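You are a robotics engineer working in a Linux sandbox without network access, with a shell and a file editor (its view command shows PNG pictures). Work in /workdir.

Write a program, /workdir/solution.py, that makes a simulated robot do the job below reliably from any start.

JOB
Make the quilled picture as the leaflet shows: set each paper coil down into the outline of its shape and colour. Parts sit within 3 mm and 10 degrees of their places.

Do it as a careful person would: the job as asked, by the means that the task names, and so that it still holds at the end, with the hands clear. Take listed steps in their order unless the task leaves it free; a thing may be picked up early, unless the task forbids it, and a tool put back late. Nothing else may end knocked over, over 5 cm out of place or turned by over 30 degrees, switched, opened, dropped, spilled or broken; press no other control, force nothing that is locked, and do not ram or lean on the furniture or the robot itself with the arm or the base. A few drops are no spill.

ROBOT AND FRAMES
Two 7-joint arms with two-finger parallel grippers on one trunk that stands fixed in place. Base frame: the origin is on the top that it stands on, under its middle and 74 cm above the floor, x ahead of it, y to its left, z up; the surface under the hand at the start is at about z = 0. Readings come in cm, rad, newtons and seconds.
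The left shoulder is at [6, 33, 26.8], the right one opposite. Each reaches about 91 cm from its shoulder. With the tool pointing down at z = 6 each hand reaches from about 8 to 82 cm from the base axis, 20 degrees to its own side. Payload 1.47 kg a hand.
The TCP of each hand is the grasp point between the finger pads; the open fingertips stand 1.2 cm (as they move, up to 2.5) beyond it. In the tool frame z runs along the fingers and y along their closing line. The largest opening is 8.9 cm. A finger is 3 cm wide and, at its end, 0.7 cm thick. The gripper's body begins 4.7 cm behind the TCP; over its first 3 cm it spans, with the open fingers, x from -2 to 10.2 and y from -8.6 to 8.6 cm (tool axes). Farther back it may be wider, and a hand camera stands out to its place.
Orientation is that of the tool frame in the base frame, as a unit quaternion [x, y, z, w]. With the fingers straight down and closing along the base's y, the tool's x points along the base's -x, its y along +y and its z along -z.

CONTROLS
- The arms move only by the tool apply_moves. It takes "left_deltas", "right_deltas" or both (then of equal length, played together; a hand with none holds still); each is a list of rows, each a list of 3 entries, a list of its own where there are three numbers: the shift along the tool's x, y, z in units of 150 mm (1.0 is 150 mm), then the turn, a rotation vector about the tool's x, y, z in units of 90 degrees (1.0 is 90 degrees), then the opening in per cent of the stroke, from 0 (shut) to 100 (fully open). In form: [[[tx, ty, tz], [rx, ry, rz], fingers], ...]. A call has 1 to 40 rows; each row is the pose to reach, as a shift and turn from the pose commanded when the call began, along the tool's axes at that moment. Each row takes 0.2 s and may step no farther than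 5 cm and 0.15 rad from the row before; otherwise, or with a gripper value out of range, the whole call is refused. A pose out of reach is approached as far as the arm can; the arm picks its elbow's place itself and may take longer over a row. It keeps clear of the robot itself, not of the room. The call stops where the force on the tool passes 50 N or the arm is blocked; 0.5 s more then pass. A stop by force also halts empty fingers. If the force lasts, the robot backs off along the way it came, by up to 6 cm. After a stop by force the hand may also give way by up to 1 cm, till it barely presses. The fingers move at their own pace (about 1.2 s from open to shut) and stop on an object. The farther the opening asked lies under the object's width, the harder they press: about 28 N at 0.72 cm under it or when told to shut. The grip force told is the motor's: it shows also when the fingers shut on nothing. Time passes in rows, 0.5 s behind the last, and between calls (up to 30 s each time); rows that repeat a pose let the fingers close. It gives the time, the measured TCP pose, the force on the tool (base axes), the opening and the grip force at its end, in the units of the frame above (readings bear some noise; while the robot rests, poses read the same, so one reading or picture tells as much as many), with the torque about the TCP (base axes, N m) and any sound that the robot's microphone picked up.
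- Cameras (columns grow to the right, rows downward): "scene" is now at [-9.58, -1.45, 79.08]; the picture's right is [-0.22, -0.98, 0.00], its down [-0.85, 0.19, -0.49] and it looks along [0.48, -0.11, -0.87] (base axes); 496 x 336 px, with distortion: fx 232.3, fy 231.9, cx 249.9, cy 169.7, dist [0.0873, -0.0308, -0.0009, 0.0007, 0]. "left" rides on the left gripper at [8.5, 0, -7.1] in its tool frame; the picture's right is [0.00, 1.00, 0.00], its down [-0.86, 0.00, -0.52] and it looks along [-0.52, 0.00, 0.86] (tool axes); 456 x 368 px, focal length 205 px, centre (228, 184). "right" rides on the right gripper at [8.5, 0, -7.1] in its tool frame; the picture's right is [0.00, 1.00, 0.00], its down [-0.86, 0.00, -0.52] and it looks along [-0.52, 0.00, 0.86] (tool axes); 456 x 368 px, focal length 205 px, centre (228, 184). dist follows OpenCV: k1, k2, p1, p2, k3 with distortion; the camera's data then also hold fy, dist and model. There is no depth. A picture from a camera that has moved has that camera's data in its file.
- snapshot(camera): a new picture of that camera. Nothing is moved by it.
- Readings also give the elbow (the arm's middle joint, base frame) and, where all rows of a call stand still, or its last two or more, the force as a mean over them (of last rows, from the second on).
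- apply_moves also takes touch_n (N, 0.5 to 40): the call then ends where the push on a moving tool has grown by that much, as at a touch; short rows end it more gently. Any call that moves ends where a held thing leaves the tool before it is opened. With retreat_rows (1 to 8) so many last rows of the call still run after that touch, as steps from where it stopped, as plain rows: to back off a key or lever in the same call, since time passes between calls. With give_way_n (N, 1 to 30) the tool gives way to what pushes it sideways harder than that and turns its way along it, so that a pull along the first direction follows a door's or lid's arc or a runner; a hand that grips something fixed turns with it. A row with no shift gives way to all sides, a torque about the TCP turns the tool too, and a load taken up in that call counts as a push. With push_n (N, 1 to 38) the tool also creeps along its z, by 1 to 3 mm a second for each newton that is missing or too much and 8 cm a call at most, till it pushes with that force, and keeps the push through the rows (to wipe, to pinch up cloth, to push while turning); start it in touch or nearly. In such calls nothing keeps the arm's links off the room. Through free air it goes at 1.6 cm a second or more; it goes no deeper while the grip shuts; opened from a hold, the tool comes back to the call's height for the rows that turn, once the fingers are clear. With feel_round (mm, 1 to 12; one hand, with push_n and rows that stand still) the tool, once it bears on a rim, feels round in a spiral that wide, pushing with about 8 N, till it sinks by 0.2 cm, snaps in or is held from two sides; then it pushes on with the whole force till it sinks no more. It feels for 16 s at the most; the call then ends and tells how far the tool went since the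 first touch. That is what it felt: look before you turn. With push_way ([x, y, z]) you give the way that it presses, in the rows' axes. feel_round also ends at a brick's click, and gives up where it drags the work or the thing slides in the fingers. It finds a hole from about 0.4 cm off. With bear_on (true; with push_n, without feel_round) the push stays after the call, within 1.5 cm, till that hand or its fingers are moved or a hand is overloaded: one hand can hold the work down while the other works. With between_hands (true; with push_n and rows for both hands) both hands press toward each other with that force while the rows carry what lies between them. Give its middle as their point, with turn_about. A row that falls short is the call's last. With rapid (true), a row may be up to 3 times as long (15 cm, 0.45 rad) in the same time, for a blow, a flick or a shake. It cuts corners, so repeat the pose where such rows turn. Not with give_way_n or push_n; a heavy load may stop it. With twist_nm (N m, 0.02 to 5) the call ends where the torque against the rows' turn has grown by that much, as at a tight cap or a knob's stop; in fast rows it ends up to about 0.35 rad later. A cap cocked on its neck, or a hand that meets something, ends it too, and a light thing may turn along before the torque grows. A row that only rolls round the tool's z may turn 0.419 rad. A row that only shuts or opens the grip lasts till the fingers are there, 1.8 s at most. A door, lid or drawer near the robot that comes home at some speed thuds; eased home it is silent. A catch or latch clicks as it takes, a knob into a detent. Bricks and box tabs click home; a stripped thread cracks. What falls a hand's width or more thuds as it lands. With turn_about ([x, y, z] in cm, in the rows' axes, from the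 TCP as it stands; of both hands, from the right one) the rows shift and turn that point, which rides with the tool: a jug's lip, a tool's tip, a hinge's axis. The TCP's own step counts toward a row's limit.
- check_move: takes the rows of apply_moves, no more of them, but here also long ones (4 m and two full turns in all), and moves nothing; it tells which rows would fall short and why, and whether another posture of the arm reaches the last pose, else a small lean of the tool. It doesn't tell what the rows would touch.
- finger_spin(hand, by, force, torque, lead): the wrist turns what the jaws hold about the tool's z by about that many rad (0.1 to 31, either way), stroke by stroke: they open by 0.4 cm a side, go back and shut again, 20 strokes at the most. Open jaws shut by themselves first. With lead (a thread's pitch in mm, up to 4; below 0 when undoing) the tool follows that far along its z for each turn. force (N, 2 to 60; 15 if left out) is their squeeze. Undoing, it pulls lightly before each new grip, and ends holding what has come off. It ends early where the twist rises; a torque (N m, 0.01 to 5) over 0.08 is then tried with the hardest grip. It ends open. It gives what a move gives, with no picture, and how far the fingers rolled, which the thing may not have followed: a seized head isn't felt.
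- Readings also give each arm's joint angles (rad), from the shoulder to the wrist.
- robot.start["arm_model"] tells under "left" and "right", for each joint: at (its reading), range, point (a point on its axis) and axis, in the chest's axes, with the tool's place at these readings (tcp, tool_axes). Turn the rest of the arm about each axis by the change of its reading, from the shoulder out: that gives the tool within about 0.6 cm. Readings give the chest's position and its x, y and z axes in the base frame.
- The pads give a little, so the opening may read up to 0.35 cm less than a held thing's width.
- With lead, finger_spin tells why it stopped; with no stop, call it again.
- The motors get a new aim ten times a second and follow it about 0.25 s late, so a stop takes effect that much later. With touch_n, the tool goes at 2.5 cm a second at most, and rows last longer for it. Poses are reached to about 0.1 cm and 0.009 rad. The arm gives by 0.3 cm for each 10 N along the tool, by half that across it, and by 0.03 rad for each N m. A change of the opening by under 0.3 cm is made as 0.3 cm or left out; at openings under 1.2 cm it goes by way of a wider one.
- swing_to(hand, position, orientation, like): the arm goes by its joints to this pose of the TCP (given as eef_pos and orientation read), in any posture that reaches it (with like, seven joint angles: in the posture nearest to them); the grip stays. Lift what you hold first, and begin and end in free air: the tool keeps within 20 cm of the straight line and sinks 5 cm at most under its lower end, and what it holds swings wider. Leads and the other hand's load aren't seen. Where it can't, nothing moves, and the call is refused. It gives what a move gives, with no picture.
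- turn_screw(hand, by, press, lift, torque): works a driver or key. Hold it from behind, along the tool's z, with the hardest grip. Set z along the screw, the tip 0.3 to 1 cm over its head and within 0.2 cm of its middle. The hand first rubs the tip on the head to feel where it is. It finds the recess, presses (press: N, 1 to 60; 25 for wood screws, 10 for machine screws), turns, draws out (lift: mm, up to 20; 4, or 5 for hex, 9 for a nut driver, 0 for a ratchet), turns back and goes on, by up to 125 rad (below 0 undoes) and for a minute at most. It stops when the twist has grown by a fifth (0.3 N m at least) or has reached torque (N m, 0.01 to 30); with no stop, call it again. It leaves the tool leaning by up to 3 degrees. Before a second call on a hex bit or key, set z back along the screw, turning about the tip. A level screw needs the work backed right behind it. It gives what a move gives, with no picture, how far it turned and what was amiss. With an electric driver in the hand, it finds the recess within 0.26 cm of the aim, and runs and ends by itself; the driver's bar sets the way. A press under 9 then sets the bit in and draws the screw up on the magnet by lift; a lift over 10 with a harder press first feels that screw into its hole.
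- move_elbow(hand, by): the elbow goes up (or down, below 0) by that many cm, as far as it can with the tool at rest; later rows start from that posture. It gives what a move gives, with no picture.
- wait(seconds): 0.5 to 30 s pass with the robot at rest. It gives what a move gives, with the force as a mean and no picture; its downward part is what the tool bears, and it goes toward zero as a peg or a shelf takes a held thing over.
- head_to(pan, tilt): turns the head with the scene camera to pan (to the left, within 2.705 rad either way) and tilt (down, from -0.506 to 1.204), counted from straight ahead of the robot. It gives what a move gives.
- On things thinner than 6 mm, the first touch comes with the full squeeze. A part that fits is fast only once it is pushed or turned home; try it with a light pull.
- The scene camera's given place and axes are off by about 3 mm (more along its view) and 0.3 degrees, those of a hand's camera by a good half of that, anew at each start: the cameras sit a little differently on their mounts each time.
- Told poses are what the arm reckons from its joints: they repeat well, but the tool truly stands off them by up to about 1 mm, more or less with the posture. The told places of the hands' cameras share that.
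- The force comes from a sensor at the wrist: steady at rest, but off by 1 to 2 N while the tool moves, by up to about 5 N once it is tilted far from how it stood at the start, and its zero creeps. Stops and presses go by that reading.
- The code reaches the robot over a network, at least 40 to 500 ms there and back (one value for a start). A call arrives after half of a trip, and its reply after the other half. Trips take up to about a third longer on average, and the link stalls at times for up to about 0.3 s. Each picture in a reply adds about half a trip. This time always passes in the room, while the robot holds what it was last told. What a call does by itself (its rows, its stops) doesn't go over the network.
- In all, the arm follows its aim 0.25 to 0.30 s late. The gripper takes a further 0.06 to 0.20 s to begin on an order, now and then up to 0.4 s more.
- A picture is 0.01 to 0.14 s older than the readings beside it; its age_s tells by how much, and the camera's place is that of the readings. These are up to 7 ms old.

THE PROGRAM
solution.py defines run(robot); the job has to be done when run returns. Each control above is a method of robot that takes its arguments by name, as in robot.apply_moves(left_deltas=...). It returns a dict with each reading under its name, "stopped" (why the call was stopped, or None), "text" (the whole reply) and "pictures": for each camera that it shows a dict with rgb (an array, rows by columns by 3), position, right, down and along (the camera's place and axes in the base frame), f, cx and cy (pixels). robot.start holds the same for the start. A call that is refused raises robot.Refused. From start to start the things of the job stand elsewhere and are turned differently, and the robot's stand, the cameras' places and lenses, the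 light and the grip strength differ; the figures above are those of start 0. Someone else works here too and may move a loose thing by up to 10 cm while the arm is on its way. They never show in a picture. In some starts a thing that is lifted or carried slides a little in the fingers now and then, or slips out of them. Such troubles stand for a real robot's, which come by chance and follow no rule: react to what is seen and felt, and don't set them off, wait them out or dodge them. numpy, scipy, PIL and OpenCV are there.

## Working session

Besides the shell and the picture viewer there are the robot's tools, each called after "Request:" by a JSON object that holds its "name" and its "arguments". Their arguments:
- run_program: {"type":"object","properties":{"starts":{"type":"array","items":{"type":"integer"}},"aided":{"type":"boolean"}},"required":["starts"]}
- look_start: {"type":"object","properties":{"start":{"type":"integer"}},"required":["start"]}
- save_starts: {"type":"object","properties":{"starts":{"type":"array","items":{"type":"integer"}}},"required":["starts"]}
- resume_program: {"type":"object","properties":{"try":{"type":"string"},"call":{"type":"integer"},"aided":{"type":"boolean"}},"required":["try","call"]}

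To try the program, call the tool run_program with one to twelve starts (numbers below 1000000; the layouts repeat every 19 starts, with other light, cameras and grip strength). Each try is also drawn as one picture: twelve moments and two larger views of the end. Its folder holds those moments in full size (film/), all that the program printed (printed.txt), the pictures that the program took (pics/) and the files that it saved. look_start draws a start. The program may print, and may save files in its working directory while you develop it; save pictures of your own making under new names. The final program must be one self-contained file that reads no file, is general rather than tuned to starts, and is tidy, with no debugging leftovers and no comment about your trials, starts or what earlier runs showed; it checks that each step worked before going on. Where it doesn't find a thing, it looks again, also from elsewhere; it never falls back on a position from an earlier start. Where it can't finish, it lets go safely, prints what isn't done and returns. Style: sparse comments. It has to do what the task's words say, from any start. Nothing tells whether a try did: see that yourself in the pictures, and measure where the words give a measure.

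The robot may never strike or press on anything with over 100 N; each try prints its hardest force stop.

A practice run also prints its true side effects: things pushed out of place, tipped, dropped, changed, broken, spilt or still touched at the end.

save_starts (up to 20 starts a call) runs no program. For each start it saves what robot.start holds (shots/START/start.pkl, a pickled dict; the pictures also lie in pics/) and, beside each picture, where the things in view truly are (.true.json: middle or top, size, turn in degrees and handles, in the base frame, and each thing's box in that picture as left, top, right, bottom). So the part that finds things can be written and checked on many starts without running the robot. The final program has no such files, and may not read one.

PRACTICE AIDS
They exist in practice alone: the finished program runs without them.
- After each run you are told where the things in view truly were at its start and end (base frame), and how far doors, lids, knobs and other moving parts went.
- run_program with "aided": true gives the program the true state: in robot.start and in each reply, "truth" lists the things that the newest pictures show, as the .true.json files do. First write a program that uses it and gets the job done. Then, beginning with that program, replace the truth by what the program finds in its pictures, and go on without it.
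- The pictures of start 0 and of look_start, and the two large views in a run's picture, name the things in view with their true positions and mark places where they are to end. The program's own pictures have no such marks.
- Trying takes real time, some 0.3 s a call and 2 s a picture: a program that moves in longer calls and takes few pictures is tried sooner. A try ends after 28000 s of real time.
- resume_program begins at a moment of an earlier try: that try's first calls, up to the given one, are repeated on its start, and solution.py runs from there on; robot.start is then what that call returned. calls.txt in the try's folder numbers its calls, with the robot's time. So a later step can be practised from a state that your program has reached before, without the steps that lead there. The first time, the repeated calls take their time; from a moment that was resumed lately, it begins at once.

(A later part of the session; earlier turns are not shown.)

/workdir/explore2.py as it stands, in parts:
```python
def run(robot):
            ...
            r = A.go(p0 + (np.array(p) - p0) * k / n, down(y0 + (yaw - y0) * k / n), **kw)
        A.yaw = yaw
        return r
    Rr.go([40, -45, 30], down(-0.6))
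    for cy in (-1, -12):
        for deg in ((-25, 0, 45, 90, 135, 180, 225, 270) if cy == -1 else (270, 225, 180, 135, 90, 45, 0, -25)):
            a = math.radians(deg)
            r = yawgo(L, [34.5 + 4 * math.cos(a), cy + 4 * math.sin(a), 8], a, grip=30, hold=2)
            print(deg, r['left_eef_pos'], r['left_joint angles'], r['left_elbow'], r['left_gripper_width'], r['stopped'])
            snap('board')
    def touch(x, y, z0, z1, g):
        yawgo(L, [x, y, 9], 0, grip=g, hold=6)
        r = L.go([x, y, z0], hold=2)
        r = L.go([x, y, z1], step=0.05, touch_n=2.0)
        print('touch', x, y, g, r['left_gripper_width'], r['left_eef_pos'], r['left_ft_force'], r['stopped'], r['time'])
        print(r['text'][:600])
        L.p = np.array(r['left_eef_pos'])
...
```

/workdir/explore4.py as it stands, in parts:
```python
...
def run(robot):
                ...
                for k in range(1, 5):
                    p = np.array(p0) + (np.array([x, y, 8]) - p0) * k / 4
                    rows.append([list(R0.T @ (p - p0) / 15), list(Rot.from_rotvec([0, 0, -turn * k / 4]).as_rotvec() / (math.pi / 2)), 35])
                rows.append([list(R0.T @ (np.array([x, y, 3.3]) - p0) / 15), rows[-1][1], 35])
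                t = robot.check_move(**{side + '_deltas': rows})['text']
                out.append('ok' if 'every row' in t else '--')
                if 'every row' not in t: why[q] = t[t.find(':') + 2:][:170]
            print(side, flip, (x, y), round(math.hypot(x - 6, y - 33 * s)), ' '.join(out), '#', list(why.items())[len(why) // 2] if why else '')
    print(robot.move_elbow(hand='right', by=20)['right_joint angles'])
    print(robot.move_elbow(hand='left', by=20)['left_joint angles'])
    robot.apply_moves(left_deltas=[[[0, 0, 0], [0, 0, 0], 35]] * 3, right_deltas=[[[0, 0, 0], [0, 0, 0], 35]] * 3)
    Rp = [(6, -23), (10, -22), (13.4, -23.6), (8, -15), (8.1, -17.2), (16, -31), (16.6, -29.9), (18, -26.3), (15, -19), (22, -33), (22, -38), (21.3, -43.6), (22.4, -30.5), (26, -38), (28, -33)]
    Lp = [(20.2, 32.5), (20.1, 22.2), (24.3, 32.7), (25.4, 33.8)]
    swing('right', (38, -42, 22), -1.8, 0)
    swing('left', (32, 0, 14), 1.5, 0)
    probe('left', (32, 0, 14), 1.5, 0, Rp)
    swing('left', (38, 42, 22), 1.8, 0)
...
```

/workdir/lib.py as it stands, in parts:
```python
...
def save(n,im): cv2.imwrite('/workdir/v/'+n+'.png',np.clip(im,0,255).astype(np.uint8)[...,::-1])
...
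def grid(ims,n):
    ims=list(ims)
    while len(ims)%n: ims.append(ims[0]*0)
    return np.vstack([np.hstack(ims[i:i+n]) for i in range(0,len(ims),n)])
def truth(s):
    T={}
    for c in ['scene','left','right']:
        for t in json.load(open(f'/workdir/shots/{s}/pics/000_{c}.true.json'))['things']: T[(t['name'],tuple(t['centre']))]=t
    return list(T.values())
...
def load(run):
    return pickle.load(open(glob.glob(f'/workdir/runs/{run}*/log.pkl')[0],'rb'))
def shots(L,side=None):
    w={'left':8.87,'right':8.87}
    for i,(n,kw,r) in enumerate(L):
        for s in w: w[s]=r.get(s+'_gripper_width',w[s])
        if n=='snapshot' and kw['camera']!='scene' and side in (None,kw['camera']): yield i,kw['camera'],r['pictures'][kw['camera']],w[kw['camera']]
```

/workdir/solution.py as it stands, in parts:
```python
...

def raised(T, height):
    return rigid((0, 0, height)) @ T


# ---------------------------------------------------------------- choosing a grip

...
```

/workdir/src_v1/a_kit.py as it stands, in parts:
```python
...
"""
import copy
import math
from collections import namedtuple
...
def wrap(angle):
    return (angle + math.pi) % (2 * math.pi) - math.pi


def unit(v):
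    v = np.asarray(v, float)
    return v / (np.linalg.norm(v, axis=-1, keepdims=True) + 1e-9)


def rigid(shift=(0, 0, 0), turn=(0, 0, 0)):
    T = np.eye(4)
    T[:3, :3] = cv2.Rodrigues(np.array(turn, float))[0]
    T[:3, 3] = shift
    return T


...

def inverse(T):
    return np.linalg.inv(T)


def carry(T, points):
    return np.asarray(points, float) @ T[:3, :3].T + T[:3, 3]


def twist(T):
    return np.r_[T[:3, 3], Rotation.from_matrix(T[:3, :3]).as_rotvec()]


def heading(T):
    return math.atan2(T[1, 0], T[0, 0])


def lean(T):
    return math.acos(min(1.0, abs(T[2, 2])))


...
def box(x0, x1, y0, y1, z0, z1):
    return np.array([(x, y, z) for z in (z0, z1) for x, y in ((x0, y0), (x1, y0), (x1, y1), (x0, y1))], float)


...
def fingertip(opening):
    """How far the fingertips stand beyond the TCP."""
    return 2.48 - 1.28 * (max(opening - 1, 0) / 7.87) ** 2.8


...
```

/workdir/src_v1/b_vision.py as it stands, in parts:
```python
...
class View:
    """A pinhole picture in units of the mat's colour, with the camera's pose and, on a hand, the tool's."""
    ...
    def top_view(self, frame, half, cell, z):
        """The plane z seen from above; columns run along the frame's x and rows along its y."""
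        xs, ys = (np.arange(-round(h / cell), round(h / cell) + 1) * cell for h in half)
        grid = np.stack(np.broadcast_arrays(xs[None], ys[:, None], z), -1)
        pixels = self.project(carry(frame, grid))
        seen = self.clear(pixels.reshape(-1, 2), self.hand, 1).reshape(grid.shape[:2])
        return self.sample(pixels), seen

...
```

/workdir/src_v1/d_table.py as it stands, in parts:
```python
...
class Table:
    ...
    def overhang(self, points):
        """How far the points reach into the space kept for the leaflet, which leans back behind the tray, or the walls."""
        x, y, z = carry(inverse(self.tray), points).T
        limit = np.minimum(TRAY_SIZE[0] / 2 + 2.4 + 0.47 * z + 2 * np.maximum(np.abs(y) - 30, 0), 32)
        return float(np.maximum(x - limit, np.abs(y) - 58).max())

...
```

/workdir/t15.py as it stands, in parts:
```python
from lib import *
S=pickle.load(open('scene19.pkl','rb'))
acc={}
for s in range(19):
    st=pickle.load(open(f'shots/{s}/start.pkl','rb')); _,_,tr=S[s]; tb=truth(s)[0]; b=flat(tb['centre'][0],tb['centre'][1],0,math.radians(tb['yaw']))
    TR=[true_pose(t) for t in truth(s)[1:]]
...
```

Request:
{"name": "resume_program", "arguments": {"try": "008_start3", "call": 48, "aided": true}}

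```text
start 3: the program ran to its end; ended at 331 s after 79 calls; force stops 0; side effects: quill petal o1 is still touched; picture: runs/009_start3/film.png
truly, at the start (base frame, cm): framed quilling board middle [34.5, 6.0, 1.6], turned -90.0 degrees; brown round coil middle [37.9, 39.9, 1.3], turned -93.0 degrees; orange petal coil middle [31.1, -27.9, 1.3], turned 114.0 degrees; yellow petal coil middle [42.0, 24.8, 1.3], turned 141.0 degrees; orange petal coil middle [44.7, 32.7, 1.3], turned 107.0 degrees; yellow petal coil middle [31.1, 25.5, 1.3], turned -95.0 degrees; orange petal coil middle [37.9, -20.7, 1.3], turned 90.0 degrees; yellow petal coil middle [37.9, -27.9, 1.3], turned -81.0 degrees; orange petal coil middle [47.2, -11.4, 1.3], turned 38.0 degrees; yellow petal coil middle [32.7, -13.7, 1.3], turned -79.0 degrees; green leaf coil middle [35.9, 26.8, 1.3], turned 98.0 degrees; green leaf coil middle [24.3, 32.7, 1.3], turned -71.0 degrees; purple oval coil middle [44.7, -20.7, 1.3], turned 68.0 degrees; blue wing coil middle [22.0, -17.0, 1.3], turned -23.0 degrees; blue wing coil middle [37.9, -13.5, 1.3], turned 109.0 degrees; pink wing coil middle [37.9, 32.7, 1.3], turned -104.0 degrees
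truly, at the end (base frame, cm): framed quilling board middle [34.5, 6.9, 1.6], turned -88.0 degrees; brown round coil middle [36.4, 11.7, 2.9], turned 177.0 degrees; orange petal coil middle [31.1, -27.9, 1.3], turned 114.0 degrees; yellow petal coil middle [42.0, 24.8, 1.3], turned 141.0 degrees; orange petal coil middle [40.2, 12.3, 4.9], turned 25.0 degrees; yellow petal coil middle [31.1, 25.5, 1.3], turned -95.0 degrees; orange petal coil middle [37.9, -20.7, 1.3], turned 90.0 degrees; yellow petal coil middle [37.9, -27.9, 1.3], turned -81.0 degrees; orange petal coil middle [47.2, -11.4, 1.3], turned 38.0 degrees; yellow petal coil middle [32.7, -13.7, 1.3], turned -79.0 degrees; green leaf coil middle [35.9, 26.8, 1.3], turned 98.0 degrees; green leaf coil middle [24.3, 32.7, 1.3], turned -71.0 degrees; purple oval coil middle [44.7, -20.7, 1.3], turned 68.0 degrees; blue wing coil middle [22.0, -17.0, 1.3], turned -23.0 degrees; blue wing coil middle [37.9, -13.5, 1.3], turned 109.0 degrees; pink wing coil middle [37.9, 32.7, 1.3], turned -104.0 degrees
press of base, trunk or arm so far: 103 N', 'stops so far: 1']
   moved (array([-0.05,  0.  ]), 0.8328524231910706) (array([-0.4,  0. ]), 0.5266636610031128) ([40.5, 11.9, 3.5], 24.0, 0, [[34.5, 6.5, 1.6]])
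offset 0.2 0.2 down [0.19 0.13 0.32] [-0.1 -0.1  0.6] 3.9000000000000057
   felt [ 0.31  0.99 -0.11] [-3.9 -2.2  7.4] 21.30000000000001 ['head pan, tilt: [0.131, 1.103]', 'hardest press of base, trunk or arm so far: 103 N', 'stops so far: 1']
   moved (array([-0.05,  0.  ]), 0.8487403988838196) (array([-0.5 , -0.05]), 0.444832444190979) ([40.0, 13.3, 3.1], 24.0, 1, [[34.4, 6.7, 1.6]])
offset 0.3 0 down [0.36 0.04 0.33] [ 0.1 -0.4  0.4] 3.9000000000000057
   felt [ 0.31 -0.29  0.29] [1.7 0.  3.9] 21.200000000000017 ['head pan, tilt: [0.131, 1.103]', 'hardest press of base, trunk or arm so far: 103 N', 'stops so far: 1']
   moved (array([0., 0.]), 0.8851586580276489) (array([-0.5 , -0.05]), 0.46635356545448303) ([40.4, 12.1, 3.5], 23.0, 0, [[34.5, 6.9, 1.6]])
offset 0 0.3 down [0.01 0.23 0.29] [ 0.2 -0.2  0.4] 4.0
   felt [ 0.15 -0.03  0.27] [0.8 1.4 3.8] 21.30000000000001 ['head pan, tilt: [0.131, 1.103]', 'hardest press of base, trunk or arm so far: 103 N', 'stops so far: 1']
   moved (array([-0.05,  0.  ]), 0.7995429635047913) (array([-0.5,  0. ]), 0.43065544962882996) ([40.2, 12.3, 3.5], 24.0, 0, [[34.5, 6.9, 1.6]])
offset -0.12 0 down [-0.17 -0.04  0.3 ] [-0.1 -0.2  0.8] 4.100000000000023
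   felt [-0.06 -0.33  0.23] [0.9 1.1 4. ] 21.400000000000034 ['head pan, tilt: [0.131, 1.103]', 'hardest press of base, trunk or arm so far: 103 N', 'stops so far: 1']
   moved (array([-0.05,  0.  ]), 0.8184380531311035) (array([-0.6 , -0.05]), 0.45584309101104736) ([40.2, 11.9, 3.5], 24.0, 0, [[34.5, 6.9, 1.6]])
offset -0.18 0 down [-0.09 -0.02  0.25] [ 0.  -0.1  0.6] 4.2999999999999545
   felt [ 0.04 -0.3   0.24] [0.9 1.7 5.3] 21.599999999999966 ['head pan, tilt: [0.131, 1.103]', 'hardest press of base, trunk or arm so far: 103 N', 'stops so far: 1']
   moved (array([0., 0.]), 0.937113344669342) (array([-0.6 , -0.05]), 0.41502517461776733) ([40.2, 12.0, 3.5], 25.0, 0, [[34.5, 6.9, 1.6]])
offset -0.25 0 down [-0.19 -0.06  0.26] [ 0.1 -0.1  0.9] 4.300000000000011
   felt [0.09 0.13 0.24] [-2.2  1.3  6.8] 21.600000000000023 ['head pan, tilt: [0.131, 1.103]', 'hardest press of base, trunk or arm so far: 103 N', 'stops so far: 1']
   moved (array([0., 0.]), 0.9051222205162048) (array([-0.6 , -0.05]), 0.4078599214553833) ([40.1, 12.4, 3.5], 25.0, 0, [[34.5, 6.9, 1.6]])
```

```bash
cd /workdir && cut -c1-260 runs/009_start3/printed.txt | head -30; python3 - <<'E'
import pickle
L=pickle.load(open('/workdir/runs/009_start3/log.pkl','rb'))
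for i,(n,kw,r) in enumerate(L):
    if 'feel_round' in kw: print(i,r['text'][:300].replace('\n',' | ') if 0 else [l for l in r['text'].split('\n') if not l.startswith(('left','right','chest','head'))],r['stopped'])
print([l for l in L[0][2]['text'].split('\n') if not l.startswith(('left','right','chest','head'))])
E
```

```text
offset 0 0 down [0.02 0.   0.01] [-0.8  0.   2.7] 4.299999999999997
   moved (array([0., 0.]), 0.9703949689865112) (array([0., 0.]), 0.9513681530952454) ([40.2, 12.3, 2.9], 22.0, 0, [[34.5, 6.0, 1.6]])
offset 0.12 0 down [ 0.12 -0.07  0.5 ] [-0.3 -0.2  0. ] 3.8000000000000114
   felt [ 0.23  0.74 -0.11] [-2.9  0.8  4.4] 18.700000000000003 ['head pan, tilt: [0.131, 1.103]', 'hardest press of base, trunk or arm so far: 103 N', 'stops so far: 1']
   moved (array([-0.25,  0.  ]), 0.6308573484420776) (array([-0.25,  0.  ]), 0.6382389068603516) ([40.1, 13.0, 2.9], 24.0, 1, [[34.4, 6.6, 1.6]])
offset 0.2 0 down [ 0.27 -0.09  0.5 ] [-0.2 -0.2  0.2] 3.9000000000000057
   felt [ 0.14 -0.41  0.45] [ 1.2 -0.5  4.1] 21.30000000000001 ['head pan, tilt: [0.131, 1.103]', 'hardest press of base, trunk or arm so far: 103 N', 'stops so far: 1']
   moved (array([-0.05,  0.  ]), 0.8067563772201538) (array([-0.3,  0. ]), 0.5364822149276733) ([40.4, 11.9, 3.5], 23.0, 0, [[34.5, 6.6, 1.6]])
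offset 0 0.15 down [0.02 0.14 0.42] [-0.3 -0.4  0.5] 3.8999999999999773
   felt [ 0.25 -0.09  0.39] [0.1 2.  5.3] 21.19999999999999 ['head pan, tilt: [0.131, 1.103]', 'hardest press of base, trunk or arm so far: 103 N', 'stops so far: 1']
   moved (array([-0.1,  0. ]), 0.859603762626648) (array([-0.35,  0.  ]), 0.5462073087692261) ([40.4, 12.2, 3.5], 23.0, 0, [[34.5, 6.5, 1.6]])
offset 0 -0.22 down [ 0.03 -0.19  0.41] [-0.4  0.1  0.9] 3.9000000000000057
   felt [ 0.22 -0.5   0.35] [0.2 1.3 3.7] 21.30000000000001 ['head pan, tilt: [0.131, 1.103]', 'hardest press of base, trunk or arm so far: 103 N', 'stops so far: 1']
   moved (array([-0.05,  0.  ]), 0.8328524231910706) (array([-0.4,  0. ]), 0.5266636610031128) ([40.5, 11.9, 3.5], 24.0, 0, [[34.5, 6.5, 1.6]])
offset 0.2 0.2 down [0.19 0.13 0.32] [-0.1 -0.1  0.6] 3.9000000000000057
   felt [ 0.31  0.99 -0.11] [-3.9 -2.2  7.4] 21.30000000000001 ['head pan, tilt: [0.131, 1.103]', 'hardest press of base, trunk or arm so far: 103 N', 'stops so far: 1']
   moved (array([-0.05,  0.  ]), 0.8487403988838196) (array([-0.5 , -0.05]), 0.444832444190979) ([40.0, 13.3, 3.1], 24.0, 1, [[34.4, 6.7, 1.6]])
offset 0.3 0 down [0.36 0.04 0.33] [ 0.1 -0.4  0.4] 3.9000000000000057
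   felt [ 0.31 -0.29  0.29] [1.7 0.  3.9] 21.200000000000017 ['head pan, tilt: [0.131, 1.103]', 'hardest press of base, trunk or arm so far: 103 N', 'stops so far: 1']
   moved (array([0., 0.]), 0.8851586580276489) (array([-0.5 , -0.05]), 0.46635356545448303) ([40.4, 12.1, 3.5], 23.0, 0, [[34.5, 6.9, 1.6]])
offset 0 0.3 down [0.01 0.23 0.29] [ 0.2 -0.2  0.4] 4.0
   felt [ 0.15 -0.03  0.27] [0.8 1.4 3.8] 21.30000000000001 ['head pan, tilt: [0.131, 1.103]', 'hardest press of base, trunk or arm so far: 103 N', 'stops so far: 1']
   moved (array([-0.05,  0.  ]), 0.7995429635047913) (array([-0.5,  0. ]), 0.43065544962882996) ([40.2, 12.3, 3.5], 24.0, 0, [[34.5, 6.9, 1.6]])
offset -0.12 0 down [-0.17 -0.04  0.3 ] [-0.1 -0.2  0.8] 4.100000000000023
   felt [-0.06 -0.33  0.23] [0.9 1.1 4. ] 21.400000000000034 ['head pan, tilt: [0.131, 1.103]', 'hardest press of base, trunk or arm so far: 103 N', 'stops so far: 1']
   moved (array([-0.05,  0.  ]), 0.8184380531311035) (array([-0.6 , -0.05]), 0.45584309101104736) ([40.2, 11.9, 3.5], 24.0, 0, [[34.5, 6.9, 1.6]])
offset -0.18 0 down [-0.09 -0.02  0.25] [ 0.  -0.1  0.6] 4.2999999999999545
   felt [ 0.04 -0.3   0.24] [0.9 1.7 5.3] 21.599999999999966 ['head pan, tilt: [0.131, 1.103]', 'hardest press of base, trunk or arm so far: 103 N', 'stops so far: 1']
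   moved (array([0., 0.]), 0.937113344669342) (array([-0.6 , -0.05]), 0.41502517461776733) ([40.2, 12.0, 3.5], 25.0, 0, [[34.5, 6.9, 1.6]])
offset -0.25 0 down [-0.19 -0.06  0.26] [ 0.1 -0.1  0.9] 4.300000000000011
14 ['time: 110.3', 'the left tool went since the first touch: [-0.17, 0.79, -0.57]', 'hardest press of base, trunk or arm so far: 103 N', 'stops so far: 1'] None
21 ['time: 134.8', 'the left tool went since the first touch: [-0.02, -0.35, -0.04]', 'hardest press of base, trunk or arm so far: 103 N', 'stops so far: 1'] None
28 ['time: 159.0', 'the left tool went since the first touch: [0.3, -0.14, -0.06]', 'hardest press of base, trunk or arm so far: 103 N', 'stops so far: 1'] None
35 ['time: 183.3', 'the left tool went since the first touch: [0.26, -0.19, -0.03]', 'hardest press of base, trunk or arm so far: 103 N', 'stops so far: 1'] None
42 ['time: 207.5', 'the left tool went since the first touch: [-0.23, 0.85, -0.46]', 'hardest press of base, trunk or arm so far: 103 N', 'stops so far: 1'] None
49 ['time: 231.8', 'the left tool went since the first touch: [0.04, -0.29, -0.01]', 'hardest press of base, trunk or arm so far: 103 N', 'stops so far: 1'] None
56 ['time: 255.9', 'the left tool went since the first touch: [0.22, -0.19, -0.03]', 'hardest press of base, trunk or arm so far: 103 N', 'stops so far: 1'] None
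63 ['time: 280.1', 'the left tool went since the first touch: [0.22, -0.22, -0.03]', 'hardest press of base, trunk or arm so far: 103 N', 'stops so far: 1'] None
70 ['time: 304.7', 'the left tool went since the first touch: [0.23, -0.17, -0.01]', 'hardest press of base, trunk or arm so far: 103 N', 'stops so far: 1'] None
77 ['time: 329.0', 'the left tool went since the first touch: [0.17, 0.28, -0.01]', 'hardest press of base, trunk or arm so far: 103 N', 'stops so far: 1'] None
['time: 82.4', 'hardest press of base, trunk or arm so far: 103 N', 'stops so far: 1']
```

```bash
cd /workdir && cat > t25.py <<'E'
from lib import *
S=pickle.load(open('scene19.pkl','rb')); ims=[]
for s in range(19):
    st=pickle.load(open(f'shots/{s}/start.pkl','rb')); b,w,tr=S[s]
    v=View(st['pictures']['scene'],w)
    top,seen=v.top_view(tr@rigid((0,-50,0)),(50,25),0.25,0.0)
    im=np.ascontiguousarray(np.clip(top*seen[...,None]*110,0,255).astype(np.uint8).transpose(1,0,2)[::-1,::-1])
    for y in(-55,-60,-65):
        u=int(100-(y+50)/0.25); im[::6,u]=(255,0,0)
    cv2.putText(im,f'{s} {tr[0,3]:.0f},{tr[1,3]:.1f} {math.degrees(heading(tr)):.0f}',(2,14),0,0.5,(0,0,255),2)
    ims.append(im); print(s,tr[:2,3],round(math.degrees(heading(tr)),1),st['right_elbow'],st['right_joint angles'][:3],st['left_elbow'],st['right_eef_pos'])
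save('a',grid(ims,7))
E
python3 t25.py
```

```text
0 [34.4  -6.65] -2.0 [5.81, -46.7, 53.19] [1.229, -0.557, -0.97] [5.5, 32.6, 56.61] [45.3, -30.77, 26.59]
1 [35.8   7.35] -1.0 [6.91, -47.63, 52.71] [1.363, -0.62, -0.826] [6.31, 34.31, 56.48] [40.85, -21.76, 28.58]
2 [29.995 -4.846] -1.0 [7.99, -29.19, 56.3] [-1.096, -0.215, 0.733] [14.3, 26.91, 54.69] [47.43, -45.47, 28.81]
3 [33.95  5.4 ] 0.0 [7.1, -47.48, 52.79] [1.379, -0.618, -0.826] [4.99, 38.6, 56.0] [40.96, -21.52, 29.42]
4 [29.655  5.903] -1.0 [2.4, -44.51, 53.99] [1.086, -0.571, -0.429] [4.01, 41.01, 55.41] [34.98, -17.6, 34.95]
5 [34.05 -2.45] -1.0 [6.69, -26.5, 55.79] [-1.051, -0.3, 0.834] [5.41, 33.12, 56.6] [47.96, -37.42, 29.22]
6 [33.75  0.35] 0.0 [6.32, -48.6, 52.22] [1.34, -0.658, -0.826] [5.79, 32.29, 56.59] [40.3, -22.74, 27.42]
7 [ 35.6 -15.9] 0.0 [3.2, -21.4, 54.1] [-1.075, -0.545, 0.63] [14.61, 27.2, 54.72] [40.22, -42.68, 30.17]
8 [34.05  5.3 ] 0.0 [8.9, -42.4, 54.91] [1.44, -0.424, -0.881] [4.2, 36.2, 56.29] [43.05, -16.99, 28.0]
9 [34.4  6.3] 2.0 [3.41, -46.3, 53.32] [1.138, -0.604, -0.663] [4.9, 38.8, 56.0] [39.65, -23.91, 31.09]
10 [ 29.4 -11.8] 0.0 [2.19, -21.58, 54.0] [-1.035, -0.565, 0.506] [16.22, 24.7, 53.5] [37.97, -44.13, 34.97]
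11 [33.695 -8.   ] -1.0 [2.6, -19.89, 53.28] [-1.267, -0.648, 0.12] [13.5, 27.91, 55.19] [19.28, -59.21, 30.86]
12 [29.684  7.141] 0.0 [7.4, -33.39, 56.51] [0.74, -0.145, -0.237] [3.01, 37.2, 56.13] [44.55, -12.56, 28.25]
13 [34.733 -4.124] 1.0 [3.0, -53.2, 48.4] [1.264, -0.89, -0.674] [9.39, 30.81, 56.3] [35.98, -29.12, 34.96]
14 [34.4  -7.35] -1.0 [3.4, -51.51, 50.01] [1.248, -0.806, -0.702] [11.61, 29.19, 55.8] [37.46, -27.15, 32.86]
15 [34.65 -3.85] 0.0 [3.01, -52.19, 49.29] [1.241, -0.841, -0.709] [17.51, 28.31, 53.81] [37.03, -27.71, 31.82]
16 [30.4  -2.85] 0.0 [3.61, -51.6, 49.91] [1.251, -0.805, -0.749] [5.8, 34.0, 56.6] [37.89, -26.57, 29.39]
17 [ 33.753 -14.5  ] 0.0 [4.6, -25.6, 55.59] [-1.089, -0.407, 0.438] [15.89, 22.69, 52.89] [38.0, -51.78, 35.62]
18 [ 33.6  -14.65] 0.0 [-2.9, -16.99, 50.31] [-0.925, -0.815, 0.494] [14.9, 26.59, 54.51] [33.72, -36.5, 34.63]
```

View /workdir/v/a.png

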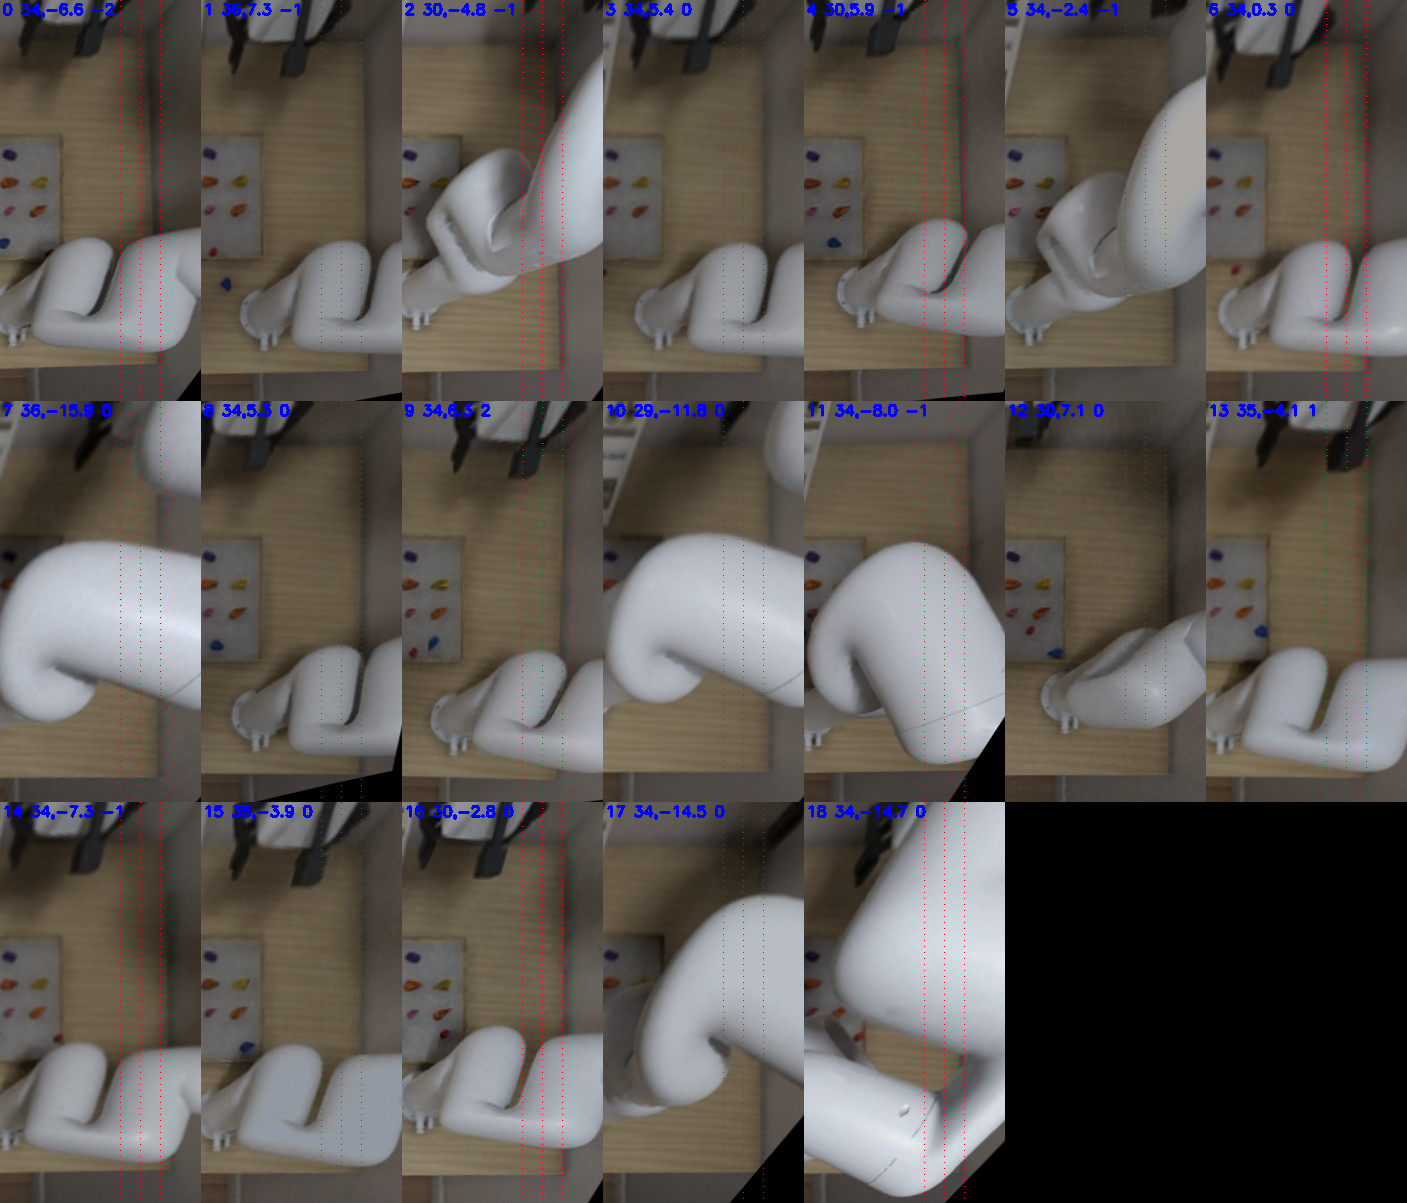

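```bash
cd /workdir && cat > src/e_hand.py <<'E'
# ---------------------------------------------------------------- the hands

STROKE = 8.87
TRAVEL_Z, SWING_Z = 7.8, 12.5
UPPER_ARM, FOREARM, WRIST_OFFSET, WRIST_LENGTH = 29.77, 35.11, 7.6, 24.67
NEAREST_WRIST, FARTHEST_WRIST = 14.0, 63.3
WRIST_TURN = math.radians(152)
ELBOW_ROOM = 51.0
POINT_DOWN = np.diag([1.0, -1.0, -1.0, 1.0])


def tool_pose(position, yaw, tilt=(0, 0)):
    """The tool pointing down with its camera toward yaw, then tilted by a level rotation vector."""
    return rigid(position, (tilt[0], tilt[1], 0)) @ rigid(turn=(0, 0, yaw)) @ POINT_DOWN


def yaw_and_tilt(tool):
    axis = np.cross((0, 0, -1), tool[:3, 2])
    tilt = unit(axis) * math.atan2(np.linalg.norm(axis), -tool[2, 2])
    return heading(rigid(turn=-tilt) @ tool), tilt[:2]


def backed_off(tool):
    """The tool drawn back along its own axis to the travel height."""
    return tool @ rigid((0, 0, min(-2.0, (TRAVEL_Z - tool[2, 3]) / tool[2, 2])))


def line(start, end, step):
    shift, turn = np.split(twist(inverse(start) @ end), 2)
    count = max(1, math.ceil(np.linalg.norm(shift) / step), math.ceil(np.linalg.norm(turn) / 0.1))
    return [start @ rigid(shift * k / count, turn * k / count) for k in range(1, count + 1)]


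def hand_corners(opening):
    """Outermost points of the camera, the finger links, the body and the fingertips, in the tool frame."""
    links, tips = 4.4 + opening / 2, 0.7 + opening / 2
    return np.vstack([box(7, 10.4, -2.2, 2.2, -4.5, -8), box(-2.2, 2.2, -links, links, -3.5, -8),
                      box(-4, 4, -5.5, 5.5, -7, -15), box(-1.5, 1.5, -tips, tips, 0, 2.5)])


def finger_points(opening):
    """Points over the end faces of both fingers and of their thicker roots, in the tool frame."""
    tip = fingertip(opening)
    across = [(0.0, tip), (0.35, tip), (0.7, tip), (1.0, tip - 1.5), (1.3, tip - 1.5), (2.6, tip - 3.2)]
    half = np.array([(x, opening / 2 + y, z) for x in np.linspace(-1.5, 1.5, 13) for y, z in across])
    return np.vstack([half, half * (1, -1, 1)])


class Hand:
    def __init__(self, robot, side, table):
        self.robot, self.side, self.table = robot, side, table
        self.sign = 1 if side == 'left' else -1
        self.shoulder = np.array([6.0, 33.0 * self.sign, 26.8])
        self.correction, self.white = np.eye(4), None
        self.bias = np.zeros(3)
        self.opening = STROKE
        self.hold = None
        self.read(robot.start)

    def read(self, reply):
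        self.pose = rigid(self.bias + reply[self.side + '_eef_pos'],
                          Rotation.from_quat(reply[self.side + '_orientation']).as_rotvec())
        self.width, self.squeeze = reply[self.side + '_gripper_width'], reply[self.side + '_grip_force']
        self.joints = reply[self.side + '_joint angles']
        self.stopped = reply['stopped']

    def snapshot(self):
        return self.robot.snapshot(camera=self.side)['pictures'][self.side]

    def look(self):
        view = View(self.snapshot(), self.white, self.correction, self.width)
        self.bias += 0.4 * np.clip(view.tool[:3, 3] - self.pose[:3, 3], -0.2, 0.2)
        self.pose = view.tool
        return view

    def grips(self):
        return self.squeeze > 4 and self.width > self.opening + 0.1

    # ------------------------------------------------------------ where the arm can go

    def bearing(self, point):
        return math.atan2(point[1] - self.shoulder[1], point[0] - self.shoulder[0])

    def across(self, point):
        """How far a point lies from the tray's middle toward this hand's own side."""
        return self.sign * carry(inverse(self.table.tray), point)[1]

    def turn(self, tool):
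        """The wrist's turn: zero where the camera stands on the side away from the shoulder."""
        return wrap(yaw_and_tilt(tool)[0] - self.bearing(tool[:3, 3]))

    def wrist(self, tool):
        """The wrist joint's direction and distance from the arm's upright axis, and its height over the shoulder."""
        flange = tool[:3, 3] - WRIST_LENGTH * tool[:3, 2] - self.shoulder
        way = unit(flange * (1, 1, 0))
        slope = math.atan2(-tool[:3, 2] @ way, -tool[2, 2])
        return way, flange @ way - WRIST_OFFSET * math.cos(slope), flange[2] + WRIST_OFFSET * math.sin(slope)

    def stretch(self, tool):
        return math.hypot(*self.wrist(tool)[1:])

    def cramped(self, tool):
        """By how much the tool is so near the shoulder that the arm folds up or puts its elbow to the right-hand wall."""
        way, radius, height = self.wrist(tool)
        span = math.hypot(radius, height)
        bend = math.acos(np.clip((UPPER_ARM ** 2 + span ** 2 - FOREARM ** 2) / (2 * UPPER_ARM * span), -1, 1))
        elbow = self.shoulder + UPPER_ARM * math.sin(math.atan2(radius, height) - bend) * way
        return max(NEAREST_WRIST - radius, -self.sign * self.across(elbow) - ELBOW_ROOM)

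    def reaches(self, tool, opening):
        corners = carry(tool, hand_corners(opening))
        return (abs(self.turn(tool)) <= WRIST_TURN and corners[:24, 2].min() > 4.0 and self.across(tool[:3, 3]) < 53
                and self.table.overhang(corners) <= 0 and self.stretch(tool) <= FARTHEST_WRIST
                and max(self.cramped(tool), self.cramped(backed_off(tool))) <= 0)

    def fitted(self, position, turn, tilt=(0, 0), tight=-1.5, room=0.7):
        """The tool at this place and wrist turn, moved out from the shoulder and back from the leaflet as needed."""
        corners = hand_corners(max(self.opening, self.width))
        for _ in range(8):
            bearing = self.bearing(position)
            pose = tool_pose(position, bearing + turn, tilt)
            out, back = np.clip([self.cramped(pose) - tight, self.table.overhang(carry(pose, corners)) + room], 0, 4)
            if max(out, back) < 0.01:
                break
            position = position + out * np.array([math.cos(bearing), math.sin(bearing), 0]) - back * self.table.tray[:3, 0]
        return pose

    def path(self, start, end):
        """Poses from start to end that unwind the wrist the right way and bend round the shoulder and the leaflet."""
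        corners = hand_corners(max(self.opening, self.width))
        ends = np.array([np.r_[T[:3, 3], self.turn(T), yaw_and_tilt(T)[1], self.cramped(T),
                               -self.table.overhang(carry(T, corners))] for T in (start, end)])
        poses = []
        for t in np.linspace(0, 1, 61):
            state = ends[0] + t * (ends[1] - ends[0])
            spare = min(1.0, 8 * t, 8 * (1 - t))
            poses.append(self.fitted(state[:3], state[3], state[4:6], max(state[6], 0) - 1.3 * spare,
                                     min(state[7], 0) + 0.7 * spare))
        return poses

    def could_travel(self, end, last):
        dense = self.path(raised(self.pose, max(0.0, TRAVEL_Z - self.pose[2, 3])), end)
        reply = self.robot.check_move(**{self.side + '_deltas': self.rows(dense[10::10] + [last])})
        return 'every row is in reach' in reply['text']

    # ------------------------------------------------------------ moving

    def rows(self, poses):
        back = inverse(self.pose)
        rows, last = [], np.zeros(3)
        for pose in poses:
            step = twist(back @ pose)
            other_way = step[3:] - 2 * np.pi * unit(step[3:])
            last = min(step[3:], other_way, key=lambda turn: np.linalg.norm(turn - last))
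            rows.append([(step[:3] / 15).tolist(), (last / (np.pi / 2)).tolist(), 100 * self.opening / STROKE])
        return rows

    def play(self, poses, **options):
        for k in range(0, len(poses), 40):
            self.read(self.robot.apply_moves(**{self.side + '_deltas': self.rows(poses[k:k + 40])}, **options))
            if self.stopped:
                break

    def slide(self, end, step=1.5):
        self.play(line(self.pose, end, step))

    def set_opening(self, opening):
        self.opening = float(np.clip(opening, 0, STROKE))
        self.play([self.pose])

    def route(self, end, quick):
        poses, start = [], self.pose
        if start[2, 3] < TRAVEL_Z - 0.3:
            start = raised(start, TRAVEL_Z - start[2, 3])
            poses = line(self.pose, start, 1.4) + [start]
        dense = self.path(start, end)
        steps = np.array([twist(inverse(a) @ b) for a, b in zip(dense, dense[1:])])
        effort = np.maximum(np.linalg.norm(steps[:, :3], axis=1) / 4.4,
                            np.linalg.norm(steps[:, 3:], axis=1) / (0.24 if quick else 0.135))
        done = np.r_[0, np.cumsum(effort + 1e-6)]
        ease = min(0.35, done[-1] / 3)
        marks = np.r_[np.linspace(ease, done[-1] - ease, math.ceil(done[-1] - 2 * ease) + 1), done[-1]]
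        for place in np.interp(marks, done, np.arange(len(dense))):
            k = min(int(place), len(steps) - 1)
            poses.append(dense[k] @ rigid(*np.split(steps[k] * (place - k), 2)))
        return poses

    def straighten(self):
        """Swings the elbow back over the line from shoulder to hand, from which it drifts as the hand moves about."""
        drifted = abs(self.joints[2]) > (0.8 if self.hold else 0.5) or abs(self.turn(self.pose)) > WRIST_TURN + 0.15
        rise = max(0.0, SWING_Z - self.pose[2, 3])
        if not drifted or lean(self.pose) > 0.1 or (rise and self.cramped(raised(self.pose, rise)) > 0):
            return
        if rise:
            self.slide(raised(self.pose, rise), 2.5)
        turn = float(np.clip(self.sign * self.joints[6], -2.3, 2.3))
        pose = self.fitted(self.pose[:3, 3], turn)
        like = [-self.sign * self.bearing(pose[:3, 3]), 0.0, 0.0, 2.4, 0.0, 0.8, self.sign * turn]
        with contextlib.suppress(self.robot.Refused):
            self.read(self.robot.swing_to(hand=self.side, position=pose[:3, 3].tolist(), like=like,
                                          orientation=Rotation.from_matrix(pose[:3, :3]).as_quat().tolist()))

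    def travel(self, end):
        """Rises clear of the coils and goes to a pose at or above the travel height; tells whether it got there."""
        self.straighten()
        quick = self.hold is None
        self.play(self.route(end, quick), rapid=quick)
        miss = twist(inverse(self.pose) @ end)
        return np.linalg.norm(miss[:3]) < 0.8 and np.linalg.norm(miss[3:]) < 0.06
E
python3 - <<'E'
s=open('/workdir/src/a_kit.py').read()
s=s.replace("import copy\n","import contextlib\nimport copy\n")
s=s.replace('''def inverse(T):''','''def raised(T, height):
    return rigid((0, 0, height)) @ T


def inverse(T):''')
open('/workdir/src/a_kit.py','w').write(s)
E
cat > t26.py <<'E'
from lib import *
S=pickle.load(open('scene19.pkl','rb'))
s=12; st=pickle.load(open(f'shots/{s}/start.pkl','rb')); b,w,tr=S[s]
print(tr[:2,3],[(t['name'],t['centre'],t['yaw']) for t in truth(s) if t['centre'][1]<-15])
E
python3 t26.py
```

```text
[29.684  7.141] [('orange petal coil', [26.7, -26.7, 1.3], 113.0), ('orange petal coil', [33.5, -19.5, 1.3], 89.0), ('yellow petal coil', [33.5, -26.7, 1.3], -82.0), ('purple oval coil', [40.3, -19.6, 1.3], 68.0), ('blue wing coil', [16.6, -29.9, 1.3], -93.0)]
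```

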